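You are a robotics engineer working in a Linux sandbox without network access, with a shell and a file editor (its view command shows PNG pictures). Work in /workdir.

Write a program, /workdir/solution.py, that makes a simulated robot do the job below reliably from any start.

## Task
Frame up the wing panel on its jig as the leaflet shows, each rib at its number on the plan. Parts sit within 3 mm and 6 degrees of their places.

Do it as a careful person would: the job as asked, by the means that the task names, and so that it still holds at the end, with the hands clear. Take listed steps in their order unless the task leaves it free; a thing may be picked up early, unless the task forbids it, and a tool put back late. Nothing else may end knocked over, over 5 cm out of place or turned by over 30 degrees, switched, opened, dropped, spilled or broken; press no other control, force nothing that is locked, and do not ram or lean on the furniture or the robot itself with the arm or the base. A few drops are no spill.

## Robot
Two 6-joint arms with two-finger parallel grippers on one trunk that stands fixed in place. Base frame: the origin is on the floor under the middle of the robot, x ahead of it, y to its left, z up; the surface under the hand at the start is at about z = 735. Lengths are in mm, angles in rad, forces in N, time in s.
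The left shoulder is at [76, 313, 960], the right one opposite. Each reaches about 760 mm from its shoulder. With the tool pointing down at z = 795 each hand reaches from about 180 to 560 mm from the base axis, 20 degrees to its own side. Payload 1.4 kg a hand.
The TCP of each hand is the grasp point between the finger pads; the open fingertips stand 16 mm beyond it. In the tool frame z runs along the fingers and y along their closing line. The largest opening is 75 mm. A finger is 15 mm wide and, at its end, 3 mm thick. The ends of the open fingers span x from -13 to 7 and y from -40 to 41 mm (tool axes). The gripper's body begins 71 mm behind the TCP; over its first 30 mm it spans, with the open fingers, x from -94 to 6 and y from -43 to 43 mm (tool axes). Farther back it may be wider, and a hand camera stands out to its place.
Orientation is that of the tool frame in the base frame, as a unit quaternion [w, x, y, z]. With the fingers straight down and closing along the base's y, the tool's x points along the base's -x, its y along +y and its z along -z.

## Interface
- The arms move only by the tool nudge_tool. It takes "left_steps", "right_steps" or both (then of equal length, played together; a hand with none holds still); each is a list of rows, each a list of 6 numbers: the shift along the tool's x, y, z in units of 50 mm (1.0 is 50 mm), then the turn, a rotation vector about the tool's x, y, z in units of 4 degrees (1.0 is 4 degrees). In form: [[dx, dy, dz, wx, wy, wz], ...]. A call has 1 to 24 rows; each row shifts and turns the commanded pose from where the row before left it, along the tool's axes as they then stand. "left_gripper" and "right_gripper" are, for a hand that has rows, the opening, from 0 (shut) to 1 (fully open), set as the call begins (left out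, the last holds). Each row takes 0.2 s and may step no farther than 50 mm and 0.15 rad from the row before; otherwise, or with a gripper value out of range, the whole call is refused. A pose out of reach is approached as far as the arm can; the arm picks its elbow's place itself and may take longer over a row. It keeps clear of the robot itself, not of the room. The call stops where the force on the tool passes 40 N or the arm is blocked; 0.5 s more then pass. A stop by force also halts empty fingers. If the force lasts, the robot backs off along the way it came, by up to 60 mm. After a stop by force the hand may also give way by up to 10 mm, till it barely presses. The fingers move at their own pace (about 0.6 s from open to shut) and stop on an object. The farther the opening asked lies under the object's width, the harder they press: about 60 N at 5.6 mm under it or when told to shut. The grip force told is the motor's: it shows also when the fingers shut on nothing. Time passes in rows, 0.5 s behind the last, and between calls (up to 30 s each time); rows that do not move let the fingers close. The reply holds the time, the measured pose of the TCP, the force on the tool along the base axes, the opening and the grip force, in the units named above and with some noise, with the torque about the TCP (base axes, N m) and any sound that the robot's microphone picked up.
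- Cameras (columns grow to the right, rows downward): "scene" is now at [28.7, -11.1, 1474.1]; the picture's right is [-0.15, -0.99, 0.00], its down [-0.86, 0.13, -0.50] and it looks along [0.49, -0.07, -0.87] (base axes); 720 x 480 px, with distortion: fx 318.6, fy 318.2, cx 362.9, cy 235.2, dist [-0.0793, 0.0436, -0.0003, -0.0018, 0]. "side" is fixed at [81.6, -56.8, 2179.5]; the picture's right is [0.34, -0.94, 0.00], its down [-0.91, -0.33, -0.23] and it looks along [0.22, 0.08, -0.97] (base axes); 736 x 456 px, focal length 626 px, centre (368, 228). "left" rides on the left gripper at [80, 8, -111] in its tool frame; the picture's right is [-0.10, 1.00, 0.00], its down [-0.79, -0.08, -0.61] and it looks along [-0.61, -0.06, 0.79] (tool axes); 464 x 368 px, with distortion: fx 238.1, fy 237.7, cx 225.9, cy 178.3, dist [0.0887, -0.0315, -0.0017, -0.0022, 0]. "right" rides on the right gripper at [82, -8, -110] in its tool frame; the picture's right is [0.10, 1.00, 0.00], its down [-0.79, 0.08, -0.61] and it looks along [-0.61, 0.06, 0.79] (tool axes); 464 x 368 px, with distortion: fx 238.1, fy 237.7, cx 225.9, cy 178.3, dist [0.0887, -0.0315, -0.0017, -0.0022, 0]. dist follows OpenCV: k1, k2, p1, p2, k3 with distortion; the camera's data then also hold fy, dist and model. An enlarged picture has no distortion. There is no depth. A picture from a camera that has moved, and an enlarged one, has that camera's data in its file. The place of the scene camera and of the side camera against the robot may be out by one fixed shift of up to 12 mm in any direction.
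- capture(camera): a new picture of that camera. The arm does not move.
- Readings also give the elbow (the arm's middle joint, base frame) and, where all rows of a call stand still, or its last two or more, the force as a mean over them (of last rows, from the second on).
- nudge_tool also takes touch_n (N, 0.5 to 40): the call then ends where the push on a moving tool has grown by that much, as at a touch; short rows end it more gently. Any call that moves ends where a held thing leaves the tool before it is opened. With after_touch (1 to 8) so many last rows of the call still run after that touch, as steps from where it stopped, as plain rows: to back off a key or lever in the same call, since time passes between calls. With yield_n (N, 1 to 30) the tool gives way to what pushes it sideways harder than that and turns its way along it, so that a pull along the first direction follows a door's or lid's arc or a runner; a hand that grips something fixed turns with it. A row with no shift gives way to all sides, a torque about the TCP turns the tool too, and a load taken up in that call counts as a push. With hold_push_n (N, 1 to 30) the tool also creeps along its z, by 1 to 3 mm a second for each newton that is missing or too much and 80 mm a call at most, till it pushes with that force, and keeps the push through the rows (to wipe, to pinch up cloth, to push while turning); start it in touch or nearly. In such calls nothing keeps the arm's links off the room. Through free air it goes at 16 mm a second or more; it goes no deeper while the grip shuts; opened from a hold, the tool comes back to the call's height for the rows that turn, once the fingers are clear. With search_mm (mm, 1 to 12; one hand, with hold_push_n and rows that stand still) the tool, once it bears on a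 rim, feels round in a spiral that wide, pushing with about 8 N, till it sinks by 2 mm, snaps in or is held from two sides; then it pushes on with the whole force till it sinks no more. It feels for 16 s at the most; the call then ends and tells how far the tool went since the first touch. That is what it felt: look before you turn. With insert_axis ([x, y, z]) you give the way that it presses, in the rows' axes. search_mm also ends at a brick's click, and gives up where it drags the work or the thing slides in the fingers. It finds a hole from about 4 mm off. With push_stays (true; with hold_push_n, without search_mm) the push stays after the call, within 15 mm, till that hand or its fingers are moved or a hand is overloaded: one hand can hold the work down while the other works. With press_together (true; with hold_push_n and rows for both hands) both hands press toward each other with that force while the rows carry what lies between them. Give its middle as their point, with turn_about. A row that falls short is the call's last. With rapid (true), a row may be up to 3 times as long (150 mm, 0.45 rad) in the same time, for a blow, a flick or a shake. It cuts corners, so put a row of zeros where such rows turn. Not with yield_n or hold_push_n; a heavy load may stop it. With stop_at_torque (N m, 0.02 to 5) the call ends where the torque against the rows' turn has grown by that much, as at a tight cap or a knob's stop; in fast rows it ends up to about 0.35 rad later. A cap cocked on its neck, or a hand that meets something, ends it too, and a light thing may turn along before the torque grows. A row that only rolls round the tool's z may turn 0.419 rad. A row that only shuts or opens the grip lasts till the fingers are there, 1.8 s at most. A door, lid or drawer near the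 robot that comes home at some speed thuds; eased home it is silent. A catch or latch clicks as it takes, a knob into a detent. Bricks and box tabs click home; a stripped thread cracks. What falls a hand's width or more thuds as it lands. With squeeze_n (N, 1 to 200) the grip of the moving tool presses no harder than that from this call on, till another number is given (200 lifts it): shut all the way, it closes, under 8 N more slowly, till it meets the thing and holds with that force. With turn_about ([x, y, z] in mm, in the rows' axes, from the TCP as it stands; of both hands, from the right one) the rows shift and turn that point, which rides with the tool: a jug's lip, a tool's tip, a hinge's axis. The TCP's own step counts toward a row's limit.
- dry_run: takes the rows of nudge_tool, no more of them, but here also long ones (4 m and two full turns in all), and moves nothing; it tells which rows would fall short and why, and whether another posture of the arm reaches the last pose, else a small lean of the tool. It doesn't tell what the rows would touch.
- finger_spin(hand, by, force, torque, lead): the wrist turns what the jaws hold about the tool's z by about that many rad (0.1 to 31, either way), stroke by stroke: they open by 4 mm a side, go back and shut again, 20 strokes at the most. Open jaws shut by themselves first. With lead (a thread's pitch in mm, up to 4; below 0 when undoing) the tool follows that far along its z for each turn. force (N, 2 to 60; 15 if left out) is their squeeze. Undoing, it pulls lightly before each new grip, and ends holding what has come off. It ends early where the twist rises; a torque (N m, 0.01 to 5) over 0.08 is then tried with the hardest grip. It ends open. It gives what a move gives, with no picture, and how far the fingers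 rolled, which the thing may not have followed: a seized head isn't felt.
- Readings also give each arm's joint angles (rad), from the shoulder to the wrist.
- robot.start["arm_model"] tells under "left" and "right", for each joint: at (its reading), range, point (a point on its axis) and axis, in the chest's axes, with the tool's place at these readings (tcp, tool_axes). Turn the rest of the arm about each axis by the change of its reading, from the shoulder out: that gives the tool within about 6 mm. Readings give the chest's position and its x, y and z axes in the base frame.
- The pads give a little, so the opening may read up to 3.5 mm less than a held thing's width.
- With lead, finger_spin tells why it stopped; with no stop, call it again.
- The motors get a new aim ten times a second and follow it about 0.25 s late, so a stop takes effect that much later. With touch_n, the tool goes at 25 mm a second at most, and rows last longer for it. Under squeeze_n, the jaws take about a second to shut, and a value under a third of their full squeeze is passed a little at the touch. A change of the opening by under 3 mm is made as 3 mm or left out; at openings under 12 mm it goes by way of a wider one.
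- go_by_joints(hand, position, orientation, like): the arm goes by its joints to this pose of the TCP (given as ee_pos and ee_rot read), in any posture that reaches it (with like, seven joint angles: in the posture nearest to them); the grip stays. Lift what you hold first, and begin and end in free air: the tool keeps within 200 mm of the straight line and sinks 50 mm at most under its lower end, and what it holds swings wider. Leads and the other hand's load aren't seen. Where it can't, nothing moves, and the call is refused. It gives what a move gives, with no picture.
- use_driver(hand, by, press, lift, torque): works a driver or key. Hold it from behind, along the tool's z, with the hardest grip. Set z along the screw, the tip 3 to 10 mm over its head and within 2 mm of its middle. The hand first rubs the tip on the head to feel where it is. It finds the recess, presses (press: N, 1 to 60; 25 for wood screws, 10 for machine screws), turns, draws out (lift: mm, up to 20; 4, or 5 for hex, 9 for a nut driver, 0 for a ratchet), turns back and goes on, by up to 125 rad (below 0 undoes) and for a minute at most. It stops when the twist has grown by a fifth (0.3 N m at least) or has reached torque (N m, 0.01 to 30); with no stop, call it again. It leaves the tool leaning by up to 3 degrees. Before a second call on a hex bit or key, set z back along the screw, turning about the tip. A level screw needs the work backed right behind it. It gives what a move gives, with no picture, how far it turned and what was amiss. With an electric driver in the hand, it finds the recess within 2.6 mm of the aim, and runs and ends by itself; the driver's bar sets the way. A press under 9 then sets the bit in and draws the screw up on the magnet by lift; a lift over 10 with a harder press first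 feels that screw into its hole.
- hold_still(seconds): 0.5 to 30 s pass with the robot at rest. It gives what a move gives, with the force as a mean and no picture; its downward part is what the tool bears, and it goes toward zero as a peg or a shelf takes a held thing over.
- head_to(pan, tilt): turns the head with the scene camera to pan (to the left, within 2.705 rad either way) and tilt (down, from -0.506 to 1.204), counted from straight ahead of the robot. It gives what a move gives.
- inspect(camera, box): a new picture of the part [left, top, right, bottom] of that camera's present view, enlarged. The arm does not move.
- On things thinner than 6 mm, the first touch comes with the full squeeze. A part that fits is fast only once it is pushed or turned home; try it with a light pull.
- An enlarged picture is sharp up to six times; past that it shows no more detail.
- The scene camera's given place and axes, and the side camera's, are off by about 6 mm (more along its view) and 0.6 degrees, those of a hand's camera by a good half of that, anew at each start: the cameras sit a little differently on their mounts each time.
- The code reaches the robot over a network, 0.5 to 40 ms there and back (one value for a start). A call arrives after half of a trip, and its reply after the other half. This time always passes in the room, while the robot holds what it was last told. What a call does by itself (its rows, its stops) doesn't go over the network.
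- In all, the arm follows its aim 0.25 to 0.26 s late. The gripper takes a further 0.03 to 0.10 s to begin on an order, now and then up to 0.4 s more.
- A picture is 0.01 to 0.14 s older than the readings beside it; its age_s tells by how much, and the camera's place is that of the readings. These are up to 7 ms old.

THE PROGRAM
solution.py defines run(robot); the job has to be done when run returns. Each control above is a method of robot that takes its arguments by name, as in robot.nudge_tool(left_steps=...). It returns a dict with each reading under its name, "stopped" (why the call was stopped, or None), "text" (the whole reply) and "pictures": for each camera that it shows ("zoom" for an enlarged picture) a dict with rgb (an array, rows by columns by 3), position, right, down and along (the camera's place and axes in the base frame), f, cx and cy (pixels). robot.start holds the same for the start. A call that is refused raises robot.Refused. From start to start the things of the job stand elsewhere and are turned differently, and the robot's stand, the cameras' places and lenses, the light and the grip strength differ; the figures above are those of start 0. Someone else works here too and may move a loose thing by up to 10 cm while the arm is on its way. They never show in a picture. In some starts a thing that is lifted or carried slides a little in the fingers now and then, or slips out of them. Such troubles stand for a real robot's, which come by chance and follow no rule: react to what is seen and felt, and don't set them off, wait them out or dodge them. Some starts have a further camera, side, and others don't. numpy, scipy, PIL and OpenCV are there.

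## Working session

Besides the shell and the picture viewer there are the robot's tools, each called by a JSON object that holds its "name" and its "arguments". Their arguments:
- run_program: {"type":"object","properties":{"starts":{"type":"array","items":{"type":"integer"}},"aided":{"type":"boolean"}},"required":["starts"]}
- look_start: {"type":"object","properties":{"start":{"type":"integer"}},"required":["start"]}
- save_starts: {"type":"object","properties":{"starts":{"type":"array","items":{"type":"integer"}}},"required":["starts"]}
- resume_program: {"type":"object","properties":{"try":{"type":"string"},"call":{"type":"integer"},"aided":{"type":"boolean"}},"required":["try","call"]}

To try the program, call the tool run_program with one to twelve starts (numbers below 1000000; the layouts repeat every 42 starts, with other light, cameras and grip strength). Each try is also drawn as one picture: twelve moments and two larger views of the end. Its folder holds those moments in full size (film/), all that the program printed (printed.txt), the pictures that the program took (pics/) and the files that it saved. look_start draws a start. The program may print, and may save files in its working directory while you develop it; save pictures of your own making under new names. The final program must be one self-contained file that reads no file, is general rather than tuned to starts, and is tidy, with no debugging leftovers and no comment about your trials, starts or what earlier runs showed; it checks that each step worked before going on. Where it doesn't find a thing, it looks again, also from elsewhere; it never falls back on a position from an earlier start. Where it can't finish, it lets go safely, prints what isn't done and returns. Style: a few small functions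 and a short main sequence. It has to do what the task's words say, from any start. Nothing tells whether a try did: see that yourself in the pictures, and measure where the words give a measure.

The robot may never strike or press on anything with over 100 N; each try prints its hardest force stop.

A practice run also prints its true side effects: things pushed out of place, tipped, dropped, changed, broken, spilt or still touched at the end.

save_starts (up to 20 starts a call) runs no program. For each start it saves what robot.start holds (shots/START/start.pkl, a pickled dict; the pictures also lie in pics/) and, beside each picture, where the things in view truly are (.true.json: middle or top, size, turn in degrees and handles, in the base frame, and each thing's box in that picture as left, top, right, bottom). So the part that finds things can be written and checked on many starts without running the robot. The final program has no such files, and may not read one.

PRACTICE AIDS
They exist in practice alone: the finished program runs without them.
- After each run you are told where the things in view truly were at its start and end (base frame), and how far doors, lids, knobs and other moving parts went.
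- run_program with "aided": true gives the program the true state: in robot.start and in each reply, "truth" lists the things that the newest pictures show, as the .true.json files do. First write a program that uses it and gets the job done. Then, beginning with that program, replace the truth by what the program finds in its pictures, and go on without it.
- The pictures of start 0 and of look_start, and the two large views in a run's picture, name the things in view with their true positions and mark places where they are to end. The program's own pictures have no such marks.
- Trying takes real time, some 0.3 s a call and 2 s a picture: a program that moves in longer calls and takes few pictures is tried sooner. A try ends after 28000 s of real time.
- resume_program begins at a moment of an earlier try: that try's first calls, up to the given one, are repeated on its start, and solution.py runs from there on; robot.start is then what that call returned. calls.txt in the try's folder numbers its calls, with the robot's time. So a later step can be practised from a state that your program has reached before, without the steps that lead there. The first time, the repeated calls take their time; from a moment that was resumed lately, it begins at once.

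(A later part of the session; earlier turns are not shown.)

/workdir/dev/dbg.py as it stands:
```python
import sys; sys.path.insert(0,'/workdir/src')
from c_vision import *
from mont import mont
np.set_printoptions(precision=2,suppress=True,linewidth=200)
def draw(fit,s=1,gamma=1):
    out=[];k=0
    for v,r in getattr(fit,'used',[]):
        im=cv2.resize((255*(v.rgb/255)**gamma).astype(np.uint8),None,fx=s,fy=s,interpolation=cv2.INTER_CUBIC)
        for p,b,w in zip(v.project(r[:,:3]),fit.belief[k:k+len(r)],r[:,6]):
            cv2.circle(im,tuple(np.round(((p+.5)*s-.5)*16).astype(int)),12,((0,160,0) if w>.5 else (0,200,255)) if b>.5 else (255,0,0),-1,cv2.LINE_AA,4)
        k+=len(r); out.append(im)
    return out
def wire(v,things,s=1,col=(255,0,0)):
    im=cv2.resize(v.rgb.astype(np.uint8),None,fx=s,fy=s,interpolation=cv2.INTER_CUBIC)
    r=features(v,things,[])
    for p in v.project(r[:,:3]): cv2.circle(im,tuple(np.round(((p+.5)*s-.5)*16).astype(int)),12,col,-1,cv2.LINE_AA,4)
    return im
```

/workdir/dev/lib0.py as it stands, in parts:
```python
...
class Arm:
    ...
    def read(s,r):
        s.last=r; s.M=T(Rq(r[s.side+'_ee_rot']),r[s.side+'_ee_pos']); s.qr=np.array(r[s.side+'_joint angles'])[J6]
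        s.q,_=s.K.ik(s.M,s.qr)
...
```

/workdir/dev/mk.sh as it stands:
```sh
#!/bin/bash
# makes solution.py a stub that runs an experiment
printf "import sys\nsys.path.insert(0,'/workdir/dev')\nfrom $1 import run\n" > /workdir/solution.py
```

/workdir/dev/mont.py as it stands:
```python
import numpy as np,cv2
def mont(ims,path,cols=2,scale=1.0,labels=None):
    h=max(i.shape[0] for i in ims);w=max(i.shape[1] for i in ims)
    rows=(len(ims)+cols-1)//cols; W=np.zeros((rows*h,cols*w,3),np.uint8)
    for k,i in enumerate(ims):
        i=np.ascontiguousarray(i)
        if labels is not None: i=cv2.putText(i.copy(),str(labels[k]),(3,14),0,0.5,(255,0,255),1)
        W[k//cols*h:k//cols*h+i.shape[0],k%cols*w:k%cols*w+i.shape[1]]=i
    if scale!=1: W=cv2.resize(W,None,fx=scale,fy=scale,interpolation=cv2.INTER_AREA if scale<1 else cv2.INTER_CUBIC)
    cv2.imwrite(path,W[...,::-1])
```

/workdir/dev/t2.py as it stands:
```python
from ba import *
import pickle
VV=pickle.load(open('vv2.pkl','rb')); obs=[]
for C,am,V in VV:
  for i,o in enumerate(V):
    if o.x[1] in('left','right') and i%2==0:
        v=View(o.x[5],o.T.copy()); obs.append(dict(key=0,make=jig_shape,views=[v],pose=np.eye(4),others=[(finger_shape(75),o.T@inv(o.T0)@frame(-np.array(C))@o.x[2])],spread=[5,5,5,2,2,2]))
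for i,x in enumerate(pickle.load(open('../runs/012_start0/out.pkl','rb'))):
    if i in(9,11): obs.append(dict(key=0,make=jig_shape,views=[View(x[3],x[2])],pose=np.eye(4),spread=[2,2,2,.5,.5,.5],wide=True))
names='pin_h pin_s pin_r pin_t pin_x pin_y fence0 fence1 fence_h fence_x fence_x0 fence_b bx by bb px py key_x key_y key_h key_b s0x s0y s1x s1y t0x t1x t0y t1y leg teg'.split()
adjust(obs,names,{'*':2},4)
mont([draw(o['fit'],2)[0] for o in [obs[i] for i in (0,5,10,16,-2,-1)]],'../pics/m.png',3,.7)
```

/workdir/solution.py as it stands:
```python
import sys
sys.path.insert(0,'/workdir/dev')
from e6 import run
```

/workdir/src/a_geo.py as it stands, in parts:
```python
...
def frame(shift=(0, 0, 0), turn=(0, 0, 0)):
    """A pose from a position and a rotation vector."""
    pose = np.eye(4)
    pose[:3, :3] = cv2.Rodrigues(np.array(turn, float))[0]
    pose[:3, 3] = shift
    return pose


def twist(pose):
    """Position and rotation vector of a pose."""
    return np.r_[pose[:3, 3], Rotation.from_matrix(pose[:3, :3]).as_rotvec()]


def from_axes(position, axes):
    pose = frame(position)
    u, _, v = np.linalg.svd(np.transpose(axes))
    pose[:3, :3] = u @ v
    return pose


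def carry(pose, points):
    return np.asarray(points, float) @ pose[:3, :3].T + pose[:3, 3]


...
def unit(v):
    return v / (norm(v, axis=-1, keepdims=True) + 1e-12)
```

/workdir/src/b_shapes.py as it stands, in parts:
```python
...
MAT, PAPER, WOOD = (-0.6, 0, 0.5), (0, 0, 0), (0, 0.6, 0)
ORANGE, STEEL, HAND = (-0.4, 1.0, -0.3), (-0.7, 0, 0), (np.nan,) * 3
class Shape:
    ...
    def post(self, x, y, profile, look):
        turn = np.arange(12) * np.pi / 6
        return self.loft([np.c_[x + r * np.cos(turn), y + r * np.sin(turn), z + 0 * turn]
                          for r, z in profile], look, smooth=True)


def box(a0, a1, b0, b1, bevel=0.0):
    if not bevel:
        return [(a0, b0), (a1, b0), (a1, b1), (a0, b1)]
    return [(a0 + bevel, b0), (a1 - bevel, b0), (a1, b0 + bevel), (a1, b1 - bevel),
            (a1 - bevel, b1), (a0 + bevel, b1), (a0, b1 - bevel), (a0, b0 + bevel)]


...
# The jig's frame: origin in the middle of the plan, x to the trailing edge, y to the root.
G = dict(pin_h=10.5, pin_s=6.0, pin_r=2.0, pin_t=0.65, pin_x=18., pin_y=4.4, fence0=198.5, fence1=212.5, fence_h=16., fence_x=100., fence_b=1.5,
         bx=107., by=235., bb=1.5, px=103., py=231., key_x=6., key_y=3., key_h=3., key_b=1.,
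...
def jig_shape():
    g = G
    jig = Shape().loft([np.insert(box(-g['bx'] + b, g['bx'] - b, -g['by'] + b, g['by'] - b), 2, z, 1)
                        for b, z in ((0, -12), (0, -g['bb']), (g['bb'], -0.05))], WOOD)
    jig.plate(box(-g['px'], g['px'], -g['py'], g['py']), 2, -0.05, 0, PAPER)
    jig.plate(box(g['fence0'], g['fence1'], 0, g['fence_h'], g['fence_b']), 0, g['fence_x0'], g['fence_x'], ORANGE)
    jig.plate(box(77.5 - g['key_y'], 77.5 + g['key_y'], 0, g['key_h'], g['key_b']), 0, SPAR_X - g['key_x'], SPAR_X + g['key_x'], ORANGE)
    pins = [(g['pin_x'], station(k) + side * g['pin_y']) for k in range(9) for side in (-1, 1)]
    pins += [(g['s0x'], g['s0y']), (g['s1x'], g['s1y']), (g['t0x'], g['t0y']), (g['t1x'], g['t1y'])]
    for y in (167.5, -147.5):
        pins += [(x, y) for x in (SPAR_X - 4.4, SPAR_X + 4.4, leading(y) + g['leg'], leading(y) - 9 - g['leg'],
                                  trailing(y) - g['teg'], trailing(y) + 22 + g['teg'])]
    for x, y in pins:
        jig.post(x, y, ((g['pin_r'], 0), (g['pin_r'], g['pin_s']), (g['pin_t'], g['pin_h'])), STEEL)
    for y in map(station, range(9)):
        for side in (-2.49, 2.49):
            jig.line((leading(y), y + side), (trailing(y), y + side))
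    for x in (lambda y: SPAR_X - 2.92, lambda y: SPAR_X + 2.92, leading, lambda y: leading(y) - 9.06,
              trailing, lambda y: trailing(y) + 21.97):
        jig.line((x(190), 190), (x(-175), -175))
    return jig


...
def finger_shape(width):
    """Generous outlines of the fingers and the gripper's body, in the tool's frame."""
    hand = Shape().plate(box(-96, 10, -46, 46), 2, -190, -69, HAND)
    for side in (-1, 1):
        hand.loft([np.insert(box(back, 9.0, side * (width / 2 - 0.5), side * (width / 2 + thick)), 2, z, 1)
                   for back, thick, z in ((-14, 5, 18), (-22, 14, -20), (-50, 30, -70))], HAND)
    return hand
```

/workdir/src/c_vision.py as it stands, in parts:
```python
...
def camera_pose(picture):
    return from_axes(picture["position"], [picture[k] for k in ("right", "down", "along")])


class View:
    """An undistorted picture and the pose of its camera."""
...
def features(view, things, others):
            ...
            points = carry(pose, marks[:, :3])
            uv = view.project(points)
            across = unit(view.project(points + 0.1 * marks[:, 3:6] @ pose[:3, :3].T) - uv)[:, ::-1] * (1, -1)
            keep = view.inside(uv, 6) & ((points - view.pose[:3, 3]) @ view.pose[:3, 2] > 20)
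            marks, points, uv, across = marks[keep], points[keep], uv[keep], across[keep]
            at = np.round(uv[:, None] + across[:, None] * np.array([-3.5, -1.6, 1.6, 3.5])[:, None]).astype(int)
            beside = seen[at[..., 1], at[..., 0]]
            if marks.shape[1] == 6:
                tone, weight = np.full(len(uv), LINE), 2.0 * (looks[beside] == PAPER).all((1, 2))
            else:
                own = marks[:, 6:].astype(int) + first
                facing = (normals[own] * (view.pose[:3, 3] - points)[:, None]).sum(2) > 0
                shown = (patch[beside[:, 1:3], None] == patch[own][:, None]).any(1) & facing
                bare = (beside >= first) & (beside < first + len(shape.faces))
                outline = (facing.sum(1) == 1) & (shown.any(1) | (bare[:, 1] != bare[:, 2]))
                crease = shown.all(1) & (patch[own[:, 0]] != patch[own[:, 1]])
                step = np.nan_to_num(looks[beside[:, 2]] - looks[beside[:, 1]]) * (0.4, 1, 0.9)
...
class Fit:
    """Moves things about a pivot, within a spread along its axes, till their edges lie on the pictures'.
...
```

View /workdir/pics/m.png

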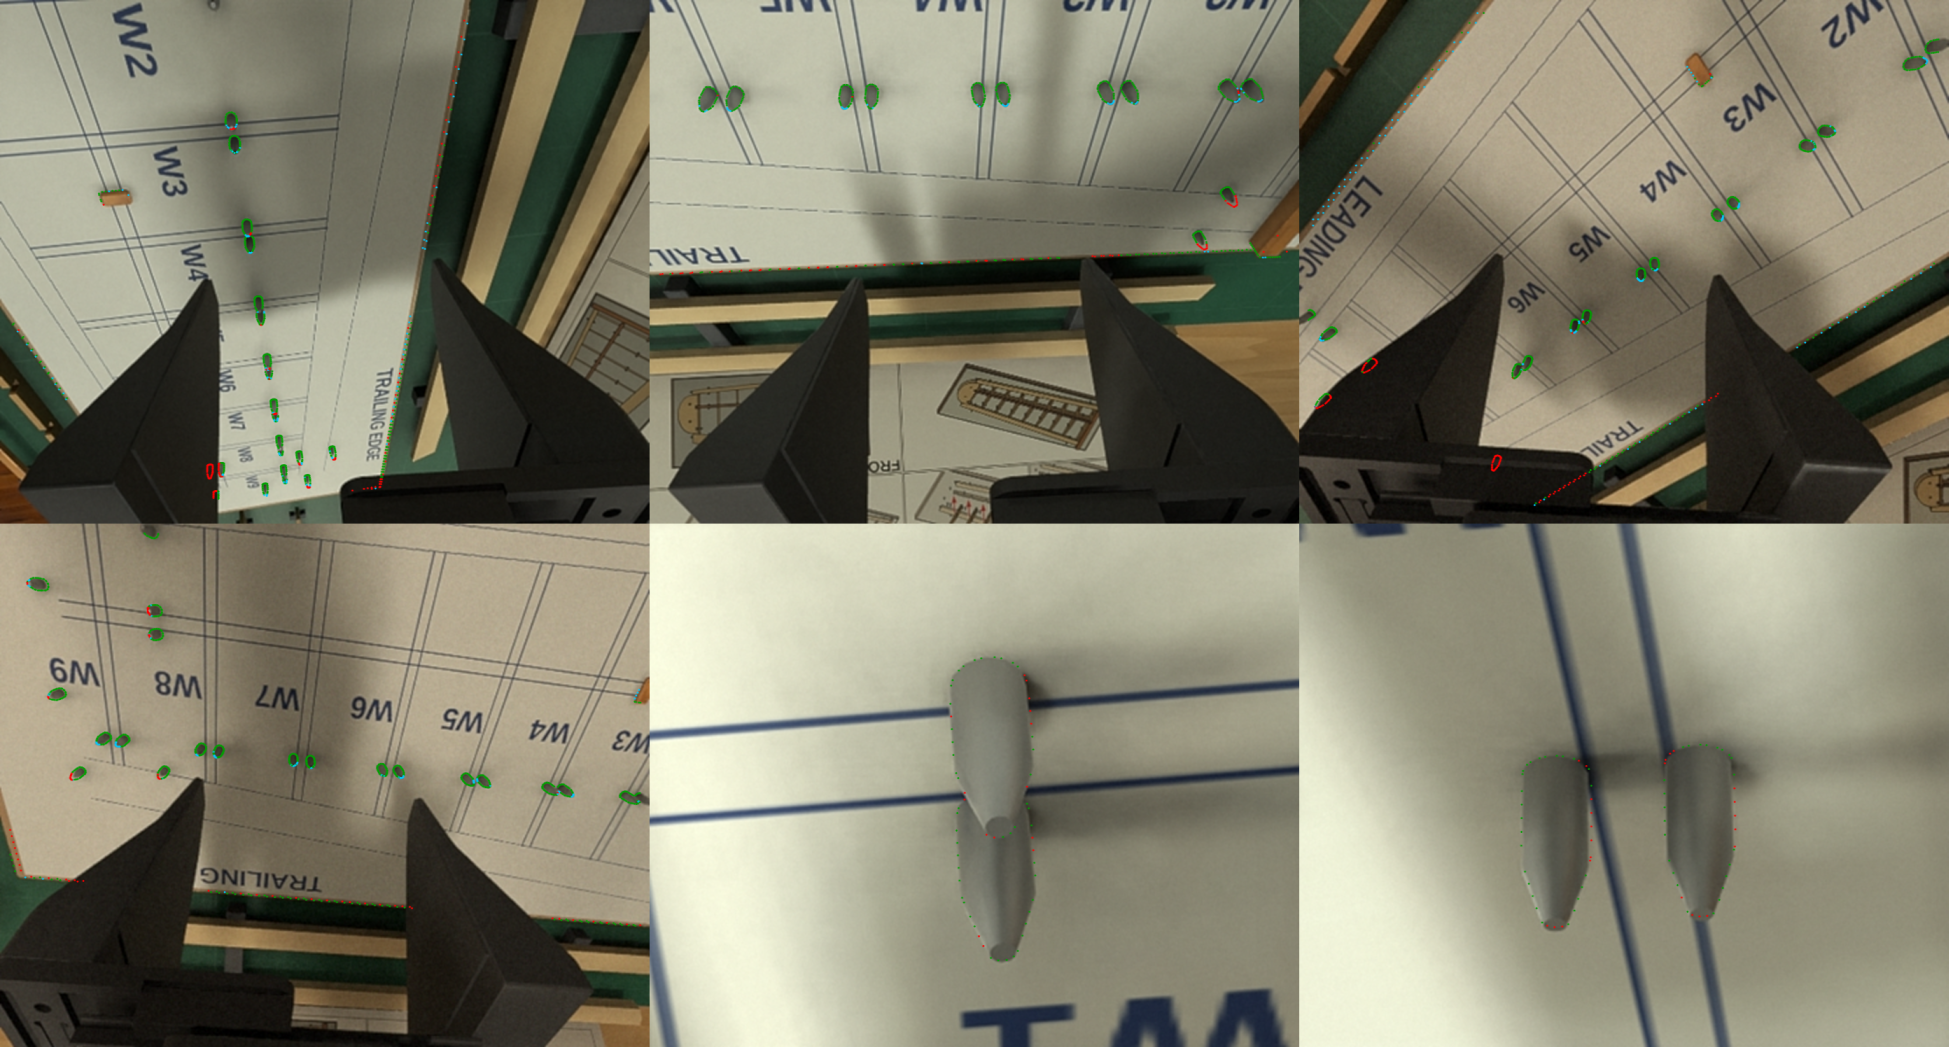

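```bash
cd /workdir/src; python - <<'E'
s=open('c_vision.py').read()
s=s.replace("2.0 * (looks[beside] == PAPER).all((1, 2))","2.0 * (np.abs(looks[beside] - PAPER) < 0.05).all((1, 2))")
open('c_vision.py','w').write(s)
s=open('b_shapes.py').read()
s=s.replace("((-14, 5, 18), (-22, 14, -20), (-50, 30, -70))","((-12, 5, 18), (-32, 12, -20), (-96, 34, -62))").replace("box(-96, 10, -46, 46), 2, -190, -69","box(-96, 10, -46, 46), 2, -190, -62")
s=s.replace("""        jig.post(x, y, ((g['pin_r'], 0), (g['pin_r'], g['pin_s']), (g['pin_t'], g['pin_h'])), STEEL)""",
"""        h = g['pin_te'] if x > 25 else g['pin_h'] if x > 10 else g['pin_le'] if x < -60 else g['pin_tip'] if y < -180 else g['pin_web']
        jig.post(x, y, ((g['pin_r'], 0), (g['pin_r'], h - g['pin_s']), (g['pin_t'], h)), STEEL)""")
s=s.replace("pin_h=10.5, pin_s=6.0,","pin_h=10., pin_s=4.0, pin_te=7.5, pin_le=10., pin_web=10., pin_tip=10.,").replace("pin_t=0.65","pin_t=0.8").replace("fence_h=16.","fence_h=16.").replace("fence1=212.5","fence1=210.5")
open('b_shapes.py','w').write(s)
E
cd ../dev; sed -i "s/names='pin_h/names='pin_te pin_le pin_web pin_tip pin_h/; s/{'\*':2},4)/{'*':2},6)/" t2.py; python t2.py
```

```text
rms,support [0.374 0.826] bias [-0.232 -0.287  0.209]
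rms,support [0.324 0.849] bias [-0.241  0.013  0.265]
rms,support [0.321 0.85 ] bias [-0.249  0.025  0.239]
rms,support [0.324 0.85 ] bias [-0.252  0.018  0.268]
rms,support [0.329 0.853] bias [-0.253 -0.023  0.324]
rms,support [0.325 0.854] bias [-0.256  0.032  0.277]
pin_te=6.64(0.09), pin_le=9.76(0.12), pin_web=8.95(0.09), pin_tip=7.59(0.15), pin_h=9.73(0.06), pin_s=3.30(0.07), pin_r=2.04(0.01), pin_t=1.10(0.03), pin_x=17.70(0.01), pin_y=4.28(0.01), fence0=198.44(0.09), fence1=209.70(0.21), fence_h=11.86(0.23), fence_x=97.83(0.21), fence_x0=-101.20(0.11), fence_b=0.81(0.14), bx=106.38(0.05), by=234.63(0.08), bb=0.46(0.10), px=103.83(0.05), py=229.96(0.06), key_x=5.74(0.07), key_y=3.03(0.08), key_h=2.46(0.24), key_b=1.80(0.24), s0x=36.68(0.06), s0y=-188.59(0.05), s1x=-71.41(0.06), s1y=-188.55(0.05), t0x=-0.33(0.05), t1x=-42.37(0.06), t0y=-192.00(0.05), t1y=-191.97(0.05), leg=2.37(0.02), teg=2.33(0.03)
```

View /workdir/pics/m.png

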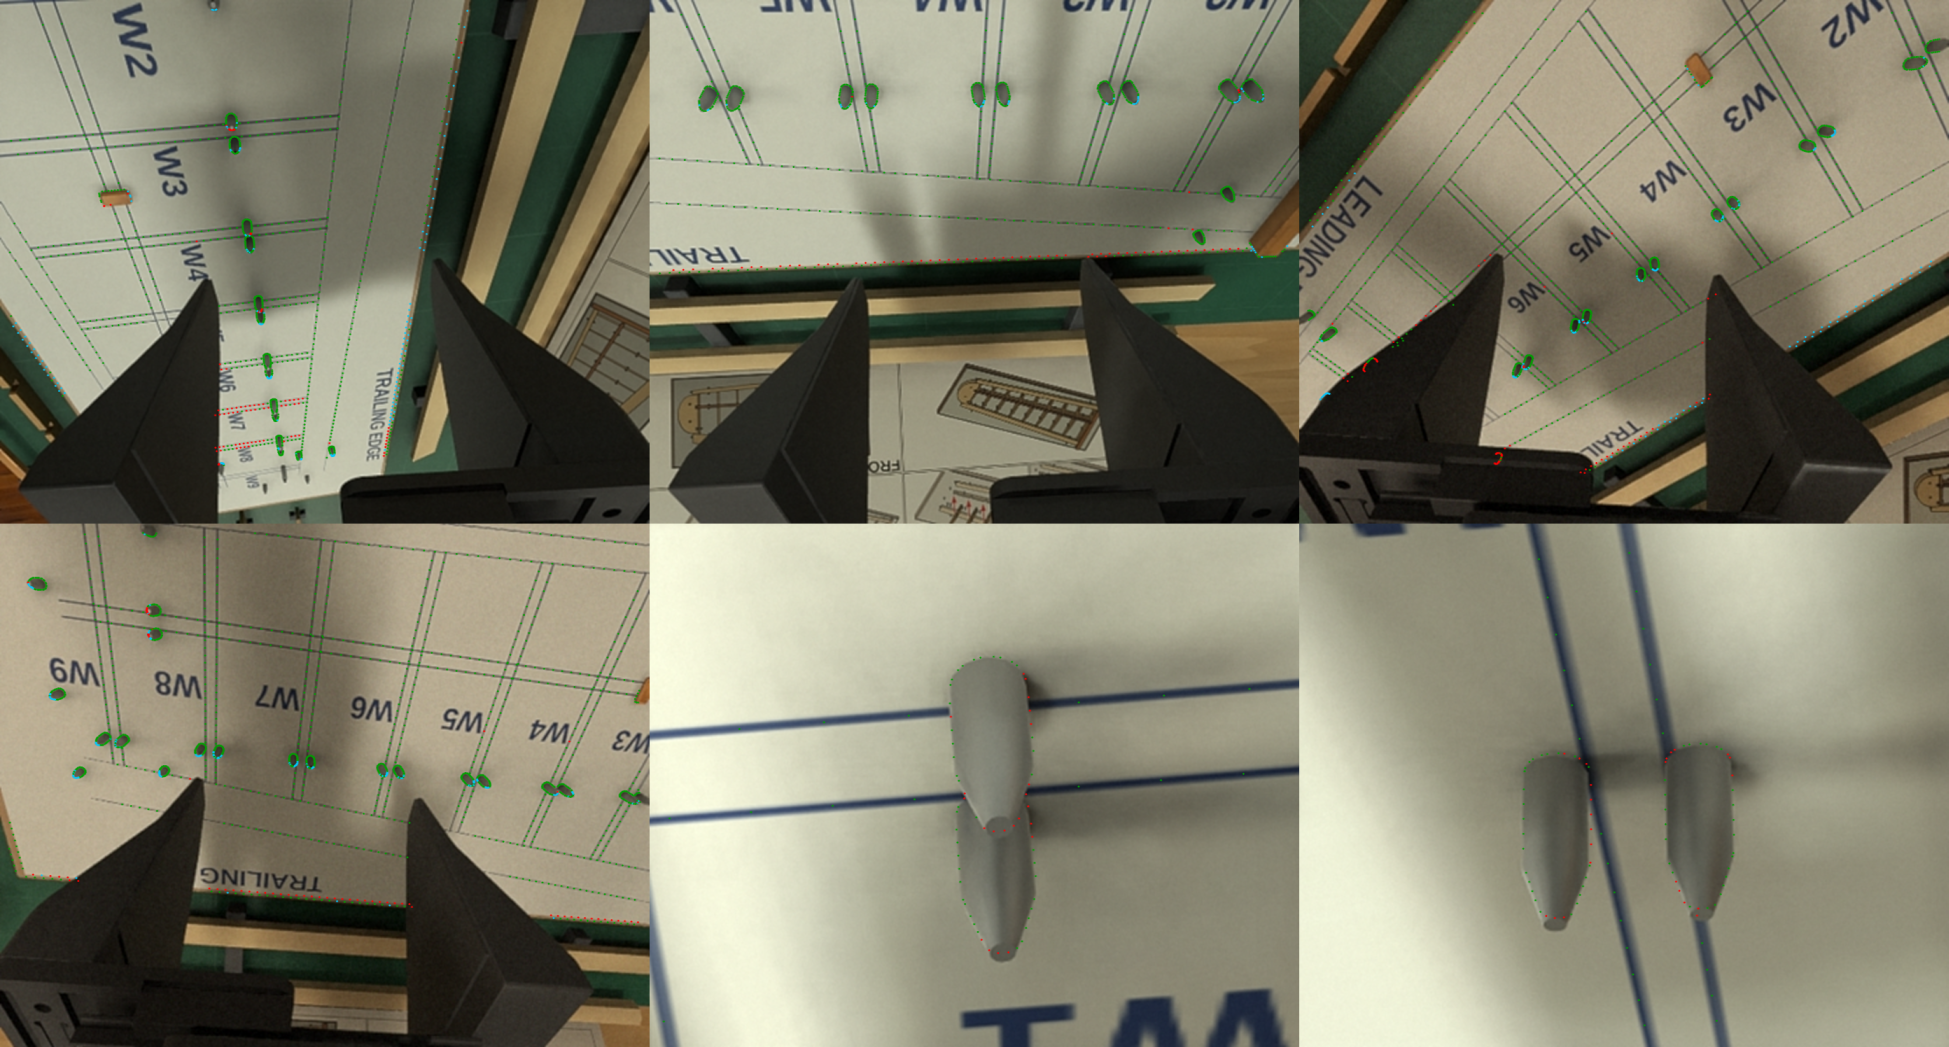

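```bash
cd /workdir/dev; cat > s3.py <<'E'
import pickle,glob,numpy as np,json
np.set_printoptions(precision=2,suppress=True,linewidth=200)
seen=set()
for s in range(42):
    d=pickle.load(open(f'../shots/{s}/start.pkl','rb')); t=json.load(open(f'../shots/{s}/pics/000_scene.true.json'))['things']
    j=[x for x in t if x['name']=='wing jig'][0]['centre']
    k=tuple(j)
    if k in seen: continue
    seen.add(k); print(s,j,d['left_ee_pos'],d['right_ee_pos'],d.get('head pan, tilt'),[(x['name'],x['centre']) for x in t if not any(w in x['name'] for w in('rib','spar','wing','strip'))][:3])
print(d.keys()); print(d['arm_model']['left'])
E
python s3.py; sed -n 1,200p ../runs/012_start0/printed.txt | tail -22 | cut -c1-250
```

```text
0 [443.0, -20.0, 761.0] [244.7, 483.5, 1017.8] [312.4, -114.5, 966.1] [-0.148, 1.047] [('carbon arm', [199.0, 684.0, 952.0])]
1 [443.0, 30.0, 761.0] [354.1, 278.6, 965.3] [269.3, -68.8, 1017.6] [0.024, 1.037] [('green project board', [455.0, 30.0, 747.0])]
2 [443.0, -120.0, 761.0] [267.8, 56.6, 966.7] [297.1, -151.3, 965.0] [-0.166, 1.058] [('green project board', [455.0, -120.0, 747.0])]
5 [393.0, 80.0, 761.0] [290.7, 269.0, 995.9] [306.9, -379.3, 961.4] [0.131, 1.084] [('green project board', [405.0, 80.0, 747.0])]
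6 [393.0, -120.0, 761.0] [257.1, 87.5, 1003.3] [326.1, -221.4, 965.0] [-0.225, 1.086] [('green project board', [405.0, -120.0, 747.0])]
8 [493.0, -70.0, 761.0] [263.3, 463.8, 961.8] [262.1, -461.0, 997.9] [-0.059, 0.888] [('racing drone', [458.0, 731.0, 963.0])]
9 [443.0, -70.0, 761.0] [263.6, 462.7, 983.7] [261.5, -460.2, 963.5] [-0.319, 1.14] [('racing drone', [408.0, 731.0, 963.0])]
11 [493.0, 30.0, 761.0] [226.3, 501.4, 989.5] [288.1, -417.8, 984.5] [0.033, 1.19] [('racing drone', [458.0, 831.0, 963.0])]
12 [493.0, -20.0, 761.0] [357.1, 239.7, 965.5] [311.1, -115.0, 965.9] [0.052, 1.019] [('green project board', [505.0, -20.0, 747.0])]
14 [393.0, -70.0, 761.0] [314.5, 110.5, 966.1] [261.4, -461.4, 962.8] [-0.159, 1.087] [('green project board', [405.0, -70.0, 747.0])]
dict_keys(['stopped', 'text', 'time', 'left_ee_pos', 'left_ee_rot', 'left_contact_force', 'left_wrist_torque', 'left_width', 'left_finger_force', 'left_joint angles', 'left_elbow', 'right_ee_pos', 'right_ee_rot', 'right_contact_force', 'right_wrist_torque', 'right_width', 'right_finger_force', 'right_joint angles', 'right_elbow', 'chest position', 'chest axes', 'head pan, tilt', 'pictures', 'arm_model'])
{'at': [-0.68417, 0.09669, 0.0, 1.79699, 1.2617, 1.58127, -0.67474], 'range': [[-2.58309, 3.01942], [-1.53589, 2.05949], [0.0, 0.0], [0.03491, 3.05433], [-1.53589, 1.53589], [0.03491, 3.10669], [-2.05949, 2.05949]], 'point': [[60.0, 300.0, -40.9], [75.5, 312.6, 0.0], [75.5, 312.6, 0.0], [95.3, 328.7, 262.8], [290.1, 487.6, 241.9], [319.9, 511.9, 167.4], [288.7, 487.0, 132.6]], 'axis': [[0.0, 0.0, -1.0], [-0.632, 0.775, 0.0], [0.0, 0.0, 0.0], [-0.632, 0.775, 0.0], [-0.632, 0.775, 0.0], [0.7749, 0.632, -0.0138], [0.0173, 0.0006, 0.9999]], 'slides': [False, False, False, False, False, False, False], 'tcp':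 [242.4, 486.5, 2.4], 'tool_axes': [[-0.9998, -0.0093, 0.0173], [-0.0093, 1.0, -0.0005], [-0.0173, -0.0006, -0.9999]]}
13 web end [171.  79. 270. 157.]
unreach [140, 210, 55] 56.5008812712405
14 TE end [190.  92. 261. 149.]
15 LE end [256.  89. 330. 148.]
16 both [187.  93. 331. 207.]
17 W5 [107.   0. 359. 172.]
18 W1 [106.  43. 330. 220.]
19 W5 notch [224.  45. 307. 110.]
20 tip [144.  28. 319. 166.]
21 tip [247.  47. 319. 104.]
22 tip [165.  35. 239.  94.]
23 tip [142.  48. 287. 162.]
unreach [140, -270, 60] 41.523915600283736
24 tip [148.   0. 372. 157.]
unreach [140, -190, 55] 54.03682790803054
STOPPED stopped in row 3 (right hand): the force on the tool passed its limit at 40 N (the readings are from after the stop); the commanded pose is now the measured one
25 TE end [179. 212. 243. 262.]
26 LE end [117. 211. 183. 264.]
STOPPED stopped in row 1 (right hand): the force on the tool passed its limit at 42 N (the readings are from after the stop); the commanded pose is now the measured one
27 web tip [321.   0. 464. 154.]
28 web [502.  52. 464. 228.]
501.865142666274 is not a number from 0 to 464
```

```bash
cd /workdir/src; cat > d_arm.py <<'E'
from c_vision import *
# ---------------------------------------------------------------- the arms

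JOINTS = [0, 1, 3, 4, 5, 6]
FRICTION = np.array([8, 22, 16, 14, 13, 12]) * 1e-3   # how far each joint trails its command
FULL_OPENING = 75.0
DOWN = frame(turn=np.pi * Y)


class Trouble(Exception):
    """A step did not work."""


def tool_pose(position, yaw=0.0, pitch=0.0, roll=0.0):
    """Fingers down, the camera behind them when facing yaw; with pitch they point ahead, with roll to the right."""
    return frame(position, yaw * DEG * Z) @ frame(turn=-pitch * DEG * Y) @ frame(turn=-roll * DEG * X) @ DOWN


class Arm:
    """One arm. Poses are true ones in the jig's frame; q is what the joints read."""

    def __init__(self, robot, side):
        self.robot, self.side, self.sign = robot, side, 1 if side == "left" else -1
        model, chest = robot.start["arm_model"][side], np.array(robot.start["chest position"])
        self.at, self.range = (np.array(model[k])[JOINTS] for k in ("at", "range"))
        self.range = self.range + (0.05, -0.05)
        self.range[2, 0] = 0.5    # the elbow stays clear of its straight position
        self.points, self.axes = np.array(model["point"])[JOINTS] + chest, unit(np.array(model["axis"])[JOINTS])
        self.home = from_axes(model["tcp"] + chest, model["tool_axes"])
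        self.base, self.errors, self.local = np.eye(4), np.zeros(12), np.eye(4)
        self.held, self.grip = None, np.eye(4)
        self.read(robot.start)
        self.aim = self.q
        self.command = self.chain(self.q)[0]
        self.told_mount = inv(self.command) @ camera_pose(robot.start["pictures"][side])
        self.mount = self.told_mount

    def read(self, reply):
        pose = frame(reply[self.side + "_ee_pos"], Rotation.from_quat(np.roll(reply[self.side + "_ee_rot"], -1)).as_rotvec())
        self.q = self.solve(pose, np.array(reply[self.side + "_joint angles"])[JOINTS], told=True)[0]
        self.width, self.reply = reply[self.side + "_width"], reply

    def chain(self, q):
        """The tool's pose as the robot reckons it, and the points and axes of the joints."""
        pose, points, axes = np.eye(4), np.zeros((6, 3)), np.zeros((6, 3))
        for j in range(6):
            points[j], axes[j] = carry(pose, self.points[j]), pose[:3, :3] @ self.axes[j]
            link = frame(turn=self.axes[j] * (q[j] - self.at[j]))
            link[:3, 3] = self.points[j] - link[:3, :3] @ self.points[j]
            pose = pose @ link
        return pose @ self.home, points, axes

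    def true_angles(self, q, errors):
        """Each joint has an offset, and the shoulder and elbow sag with the arm's reach."""
        sag = np.array([0, np.sin(q[1]), np.sin(q[1] + q[2] - 0.24), 0, 0, 0])
        return q + errors[:6] + errors[6:] * sag

    def pose(self, q=None):
        return self.local @ self.base @ self.chain(self.true_angles(self.q if q is None else q, self.errors))[0]

    def solve(self, goal, q, told=False):
        """Joint readings for a pose, starting from q, and how far they miss it (mm)."""
        weight = np.array([1, 1, 1, 150, 150, 150])
        goal = goal if told else inv(self.local @ self.base) @ goal
        last = np.inf
        for _ in range(60):
            pose, points, axes = self.chain(q if told else self.true_angles(q, self.errors))
            miss = gap(pose, goal) * weight
            if norm(miss) < 0.01 or abs(last - norm(miss)) < 0.003 * norm(miss):
                break
            last = norm(miss)
            slope = np.c_[np.cross(axes, pose[:3, 3] - points), axes].T * weight[:, None]
            step = np.linalg.solve(slope.T @ slope + np.eye(6) * 5 * last, slope.T @ miss)
            q = q + step / max(1, 2 * np.abs(step).max())
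            q = q if told else np.clip(q, *self.range.T)
        return q, norm(miss)

    def reach(self, goal):
        """Joint readings for a pose, or None where it is out of reach."""
        x, y, _ = carry(inv(self.base), goal[:3, 3]) - self.points[0]
        roll = self.yaw(goal) - np.arctan2(y, x)
        q, miss = self.solve(goal, np.array([-np.arctan2(y, x), 0.8, 1.4, 0.9, 1.57, np.clip(roll, -2, 2)]))
        return q if miss < 0.2 else None

    def yaw(self, pose):
        """The turn of the tool about the vertical, on the branch that the wrist can reach."""
        turn = (pose @ DOWN)[:2, :2]
        x, y, _ = carry(inv(self.base), pose[:3, 3]) - self.points[0]
        outward = np.arctan2(y, x)
        return outward + (np.arctan2(turn[1, 0] - turn[0, 1], np.trace(turn)) - outward + np.pi) % (2 * np.pi) - np.pi

    def send(self, path, opening=None, **options):
        """Commands these joint angles, row by row. Raises Trouble when the arm was stopped."""
        poses = []
        for q in path:
            before = poses[-1] if poses else self.command
            step = gap(before, self.chain(q)[0])
            count = int(max(norm(step[:3]) / 42, norm(step[3:]) / 0.13)) + 1
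            poses += [self.chain(self.aim + (q - self.aim) * (k + 1) / count)[0] for k in range(count)]
            self.aim = q
        if opening is not None:
            options[self.side + "_gripper"] = float(np.clip(opening / FULL_OPENING, 0, 1))
        for first in range(0, len(poses), 24):
            rows = []
            for pose in poses[first:first + 24]:
                rows.append((twist(inv(self.command) @ pose) / ([50] * 3 + [4 * DEG] * 3)).tolist())
                self.command = pose
            self.read(self.robot.nudge_tool(**{self.side + "_steps": rows}, **options))
            if self.reply["stopped"]:
                self.aim, self.command = self.q, self.chain(self.q)[0]
                raise Trouble(f"the {self.side} arm {self.reply['stopped']}")

    def line(self, start, goal, q, step=30.0):
        """Joint readings along the straight way between two poses."""
        ends = []
        for pose in (start, goal):
            yaw = self.yaw(pose)
            ends.append(np.r_[twist(pose @ DOWN @ frame(turn=-yaw * Z)), yaw])
        change = ends[1] - ends[0]
        count, path = int(max(norm(change[:3]) / step, norm(change[3:]) / 0.11)) + 1, []
        for k in range(count):
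            at = ends[0] + change * (k + 1) / count
            q = self.solve(frame(at[:3], at[3:6]) @ frame(turn=at[6] * Z) @ DOWN, q)[0]
            path.append(q)
        return path

    def lead(self, path):
        """Commands that make the joints follow a path in spite of their friction."""
        commands, before, ahead = [], self.q, self.aim - self.q
        for q in path:
            ahead = np.clip(ahead + 8 * (q - before), -FRICTION, FRICTION)
            commands.append(q + ahead)
            before = q
        return commands

    def go(self, *goals, step=30.0, opening=None):
        """Moves in straight lines through the poses."""
        path, start = [self.q], self.pose()
        for goal in goals:
            path += self.line(start, goal, path[-1], step)
            start = goal
        commands = self.lead(path[1:])
        self.send(commands + commands[-1:] * 2, opening)

    def settle(self, goal, tolerance=1.0, tries=3):
        """Comes to a nearby pose with a slow run-up from above, so that every joint stops on a known side of its play."""
        q, miss = self.solve(goal, self.q)
        if miss > 1:
            raise Trouble(f"the {self.side} arm cannot reach that pose")
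        way = np.ones(6)
        way[1:4] = np.sign(self.solve(frame(-2 * Z) @ goal, q)[0] - q + 1e-9)[1:4]
        ahead = way * FRICTION
        for _ in range(tries):
            self.send([q + ahead - 3 * way * FRICTION * left for left in (1, 1, 1, .8, .6, .4, .25, .1, 0, 0)])
            error = gap(self.pose(), goal)
            if getattr(self, 'verbose', 0): print('   settle', (self.q - q) * 1000, error[:3], 'ahead', ahead * 1000)  #DEV
            if norm(error[:3]) + 100 * norm(error[3:]) < tolerance:
                break
            ahead = ahead + q - self.q

    def look(self, point=None, zoom=1.0):
        """An enlarged picture around a point of the room, or around the fingertips."""
        told = self.robot.start["pictures"][self.side]
        size = np.array(told["rgb"].shape[1::-1])
        p = carry(inv(self.mount), (0, 0, 10) if point is None else carry(inv(self.pose()), point))
        half = size / zoom / 2
        middle = np.clip(p[:2] / p[2] * told["f"] + (told["cx"], told["cy"]), half, size - half)
        area = np.clip(np.r_[middle - half, middle + half], 0, np.r_[size, size])
        picture = self.robot.inspect(camera=self.side, box=area.tolist())["pictures"]["zoom"]
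        self.q = self.solve(camera_pose(picture) @ inv(self.told_mount), self.q, told=True)[0]
        return View(picture, self.pose() @ self.mount)

    def body(self):
        return finger_shape(self.width), self.pose()

    def calibrate(self, sightings):
        """Fits the joints' errors, the base's place and the camera's turn to (q, camera pose) pairs."""
        spread = np.r_[[0.06] * 6, [0.02] * 6, 8, 8, 3, 0.002, 0.002, 0.015, 1, 1, 1, 0.008, 0.008, 0.008]

        def misses(state):
            x = state * spread
            base, mount = frame(x[12:15], x[15:18]) @ self.base, self.mount @ frame(x[18:21], x[21:])
            poses = [base @ self.chain(self.true_angles(q, x[:12]))[0] @ mount for q, _ in sightings]
            return np.r_[np.ravel([gap(a, b) * (1, 1, 1, 200, 200, 200) for a, (_, b) in zip(poses, sightings)]), state]

        best = least_squares(misses, np.zeros(len(spread)), loss="soft_l1", f_scale=2.0)
        x = best.x * spread
        return x[:12], frame(x[12:15], x[15:18]) @ self.base, self.mount @ frame(x[18:21], x[21:]), best.fun[:-len(x)]


E
cat > ../dev/e7.py <<'E'
from dbg import *
from d_arm import *
import pickle
JIG=jig_shape()
def run(robot):
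    C=[t for t in robot.start['truth'] if t['name']=='wing jig'][0]['centre']; C=np.array([C[0],C[1],759.])
    out=[]; AR={s:Arm(robot,s) for s in ('left','right')}
    def shot(A,p,z,tag):
        v=A.look(p,z); out.append((tag,A.side,v,A.pose(),A.width,A.q,{s:(a.pose(),a.width) for s,a in AR.items()})); return v
    def go(A,*a,**k):
        g=tool_pose(*a)
        if A.reach(g) is None: print('unreach',a); return False
        A.go(g,**k); return True
    def park(A): A.go(tool_pose([250-C[0],A.sign*460-C[1],240],A.sign*20))
    for A in AR.values(): A.base=frame(-C); park(A)
    for A in AR.values():
        S=[]; s=A.sign; b0,m0=A.base,A.mount
        for x,y,z,yaw,p,r in ((-20,100,130,0,0,0),(-20,120,60,-70,15,0),(0,150,60,10,25,0),(-50,40,70,-20,0,15),(10,10,60,-45,25,-15),(-40,150,70,40,-10,0),(-60,60,50,-100,10,0)):
            g=tool_pose([x,s*y,z],s*yaw,p,s*r)
            if A.reach(g) is None: print('unreach',x,y,z); continue
            A.go(g); A.settle(g,99)
            v=shot(A,None,1,'cal'); first=not S
            for sp in ([[10,10,10,3,3,3]] if len(S)<3 else [])+[[3,3,3,1,1,1]]:
                f=Fit([v],[(JIG,np.eye(4))],[(finger_shape(A.width),v.pose@inv(A.mount))],v.pose,sp); v.pose=inv(f.move)@v.pose
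            print(A.side,'%.2f'%f.support,f.count,gap(A.pose()@A.mount,v.pose)*[1,1,1,57,57,57])
            S.append((A.q,v.pose)); A.base,A.mount=b0,m0
            A.errors,A.base,A.mount,res=A.calibrate(S)
        print(A.errors*1000,twist(A.base@inv(b0)),twist(inv(m0)@A.mount),'\n',res.reshape(-1,6))
        for w in (75,40,10):
            go(A,[-10,s*100,50],0,0,opening=w); A.send([A.aim]*2); shot(A,None,2.5,'finger')
        if s>0:
            for p in ([-60,205,5],[80,205,5]):
                go(A,[p[0],190,60],0,15,opening=75); shot(A,p,2,'fence')
            go(A,[-60,190,70],-90,10); shot(A,[-60,205,5],1.5,'fence')
            go(A,[100,200,90],-10,25); go(A,[150,190,70],-10,28); shot(A,[165,190,5],3,'ends'); shot(A,[165,150,5],1.5,'ends')
            if go(A,[130,190,70],-55,28): shot(A,[175,198,8],4,'ends'); shot(A,[140,190,5],1.5,'ends')
            go(A,[0,190,120],0,10)
            go(A,[-110,165,50],0,25); shot(A,[-134,165,-3],2,'web'); shot(A,[-134,130,-3],1.2,'web')
            go(A,[-130,200,60],-50,20); shot(A,[-150,186,0],4,'web')
            go(A,[-100,30,70],0,25); shot(A,[-134,30,-3],1,'web')
        else:
            go(A,[100,-200,90],10,25,opening=75); go(A,[150,-190,70],10,28); shot(A,[165,-180,5],3,'ends'); shot(A,[165,-150,5],1.5,'ends')
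            if go(A,[130,-190,70],55,28): shot(A,[190,-186,8],4,'ends'); shot(A,[140,-180,5],1.5,'ends')
            go(A,[130,-314,60],0,20); shot(A,[143,-314,-3],1.7,'tip')
            if go(A,[130,-300,60],50,25): shot(A,[143,-314,-3],1.7,'tip')
            if go(A,[130,-320,60],-40,25): shot(A,[143,-314,-3],1.7,'tip')
            go(A,[0,-200,120],0,10)
            go(A,[-110,-150,50],0,25); shot(A,[-134,-150,-3],2,'web'); shot(A,[-134,-120,-3],1.2,'web')
        for x in (-88,24)+((136,) if s>0 else ()):
            go(A,[x+15,s*350,90],0,25); go(A,[x+15,s*350,50],0,25); shot(A,[x+10,s*350,0],1.2,'rib')
        go(A,[0,s*300,150],0,0); park(A)
    L,R=AR['left'],AR['right']
    go(L,[0,90,40],0,0,opening=4); go(R,[0,-110,90],90,25); shot(R,[0,90,50],4,'seen'); shot(R,[0,90,70],1.3,'seen')
    go(L,[0,90,40],-80,0,opening=20); shot(R,[0,90,50],4,'seen');  shot(R,[0,90,70],1.3,'seen')
    park(R)
    L.verbose=1
    for g in (tool_pose([-8,145,36],0,0),tool_pose([-8,55,36],0,15)):
        L.go(g); L.settle(g,0,5)
        for dz in (2,2,3,3,5):
            g=frame(-dz*Z)@g; q0=L.solve(frame(dz*Z)@g,L.q)[0]; q1=L.solve(g,L.q)[0]; a=L.aim
            L.send([a+(q1-q0)*t for t in (.5,1,1)]); print(dz,gap(g,L.pose())[:3],(L.q-q1)*1000)
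    pickle.dump(out,open('out.pkl','wb'))
E
cd ..; dev/mk.sh e7
```

```text
(no output)
```

{"name": "run_program", "arguments": {"starts": [5], "aided": true}}

```text
start 5: the program ran to its end; ended at 264 s after 150 calls; force stops 0; side effects: none; picture: runs/013_start5/film.png
truly, at the start (base frame, mm): wing jig middle [393.0, 80.0, 761.0], turned -90.0 degrees; leading edge strip middle [580.0, 86.0, 767.0], turned -93.0 degrees; trailing edge strip middle [534.0, 86.0, 762.0], turned -84.0 degrees; slotted spar web middle [259.0, 90.0, 756.0], turned -90.0 degrees; numbered rib middle [361.0, -265.0, 759.0], turned -180.0 degrees; numbered rib middle [361.0, 432.0, 759.0], turned 180.0 degrees; numbered rib middle [473.0, -262.0, 758.0], turned 180.0 degrees; numbered rib middle [473.0, 434.0, 758.0], turned 180.0 degrees; numbered rib middle [305.0, -260.0, 758.0], turned -180.0 degrees; numbered rib middle [305.0, 437.0, 757.0], turned -180.0 degrees; numbered rib middle [417.0, -257.0, 757.0], turned 180.0 degrees; numbered rib middle [417.0, 439.0, 756.0], turned 180.0 degrees; numbered rib middle [529.0, 440.0, 756.0], turned 180.0 degrees; top spar middle [227.0, 80.0, 762.0], turned -90.0 degrees; wing tip block middle [536.0, -234.0, 753.0], turned -4.0 degrees; green project board middle [405.0, 80.0, 747.0], turned -90.0 degrees
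truly, at the end (base frame, mm): wing jig middle [393.0, 80.0, 761.0], turned -90.0 degrees; leading edge strip middle [580.0, 86.0, 767.0], turned -93.0 degrees; trailing edge strip middle [534.0, 86.0, 762.0], turned -84.0 degrees; slotted spar web middle [259.0, 90.0, 756.0], turned -90.0 degrees; numbered rib middle [361.0, -265.0, 759.0], turned -180.0 degrees; numbered rib middle [361.0, 432.0, 759.0], turned -180.0 degrees; numbered rib middle [473.0, -262.0, 758.0], turned -180.0 degrees; numbered rib middle [473.0, 434.0, 758.0], turned -180.0 degrees; numbered rib middle [305.0, -260.0, 758.0], turned -180.0 degrees; numbered rib middle [305.0, 437.0, 757.0], turned -180.0 degrees; numbered rib middle [417.0, -257.0, 757.0], turned -180.0 degrees; numbered rib middle [417.0, 439.0, 756.0], turned -180.0 degrees; numbered rib middle [529.0, 440.0, 756.0], turned -180.0 degrees; top spar middle [227.0, 80.0, 762.0], turned -90.0 degrees; wing tip block middle [536.0, -234.0, 753.0], turned -4.0 degrees; green project board middle [405.0, 80.0, 747.0], turned -90.0 degrees
 0.81 1310 [-6.02 -0.19 -0.04 -0.51  0.45  0.19]
right 0.81 844 [ 7.28 -0.23  0.25  0.35 -0.08  0.26]
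right 0.78 1190 [ 0.88  0.76  0.09 -0.14 -0.11 -0.  ]
right 0.76 715 [ 3.29 -1.12 -0.29 -0.42  0.3   0.37]
right 0.87 1080 [ 1.65 -0.96 -0.62  0.11 -0.32 -0.14]
right 0.86 794 [-3.14 -1.4  -0.87  0.01 -0.03  0.03]
[-16.94  22.91  -4.61  43.74  14.51  -8.74   0.     2.05   0.99  -0.     0.     0.  ] [ 9.82  2.7  -1.02 -0.   -0.    0.01] [ 2.53  0.39  4.    0.    0.02 -0.01] 
 [[-0.55  0.29  0.6   0.1  -0.35 -0.31]
 [-0.97  0.9  -0.16 -0.11 -0.24  0.13]
 [ 1.12 -0.31 -0.    0.17  0.29  0.35]
 [ 0.03  0.24  0.2  -0.85 -0.3   0.02]
 [ 1.78 -0.57 -0.05 -0.46  0.55  1.06]
 [ 0.32  0.01 -0.04  0.2  -0.77 -0.35]
 [-1.35 -0.48 -0.66 -0.11 -0.1   0.12]]
unreach ([0, -110, 90], 90, 25)
   settle [  4.91  -0.12  10.34 -12.18   2.77   5.99] [1.28 1.22 2.22] ahead [  8.  22.  16. -14.  13.  12.]
   settle [-0.25  2.6  -2.94  5.44 -2.79 -1.29] [0.67 0.2  0.08] ahead [ 3.09 22.12  5.66 -1.82 10.23  6.01]
   settle [-1.29 -1.18  1.1  -1.32  4.8  -0.21] [-0.34 -1.2  -0.1 ] ahead [ 3.34 19.52  8.6  -7.26 13.02  7.31]
   settle [-2.09 -0.36  2.71 -3.55 -3.45  0.94] [ 0.08 -0.11  0.46] ahead [ 4.64 20.7   7.5  -5.93  8.22  7.51]
   settle [ 3.98  1.29  1.16 -3.94  4.75  3.07] [-0.14  0.72  0.81] ahead [ 6.72 21.06  4.78 -2.38 11.67  6.57]
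2 [-0.68 -0.62 -0.42] [ 3.93 -0.4   2.66 -1.76  4.31  2.99]
2 [-0.08 -0.82  0.99] [ 4.53 -4.82  2.69 -1.25  5.18  3.64]
3 [ 0.18 -0.91  0.16] [ 4.45 -0.51 -0.37 -0.51  4.74  3.53]
3 [-0.26 -0.6  -0.25] [ 3.86 -1.04  2.59 -2.88  4.75  2.95]
5 [-1.12 -0.48 -0.38] [ 3.81 -1.66  4.8  -2.45  4.31  2.88]
   settle [ 3.84  8.24  5.2  -6.03  3.68  0.49] [ 2.14 -0.16  3.88] ahead [  8.  22.  16. -14.  13.  12.]
   settle [-4.26 -3.04  7.24 -8.15 -4.98  0.93] [ 0.03 -0.78  0.38] ahead [ 4.16 13.76 10.8  -7.97  9.32 11.51]
   settle [ 5.   -0.73 -3.12  4.83  4.8  -0.75] [ 0.29  0.97 -0.86] ahead [ 8.42 16.8   3.56  0.18 14.29 10.57]
   settle [-2.07  1.44  0.26  3.67 -4.7   3.44] [ 1.12 -0.37  0.62] ahead [ 3.42 17.53  6.68 -4.64  9.5  11.32]
   settle [-0.09  4.4  -8.35  3.62  2.13 -3.58] [-1.7   0.25 -0.24] ahead [ 5.5  16.09  6.42 -8.32 14.19  7.88]
2 [ 2.78 -1.05  1.22] [  0.05   4.2  -12.74   5.68   1.52  -1.49]
2 [ 1.76 -0.43  0.92] [-0.22  1.28 -6.46  2.33  1.46 -1.75]
3 [ 1.83 -0.62  1.4 ] [ 0.15  0.56 -7.76  4.43  1.54 -1.39]
3 [ 2.09 -0.8   0.48] [ 0.27  3.68 -8.38  1.99  1.57 -1.27]
5 [ 1.85 -0.67  1.66] [ 0.26 -0.05 -8.22  5.65  1.57 -1.28]
```

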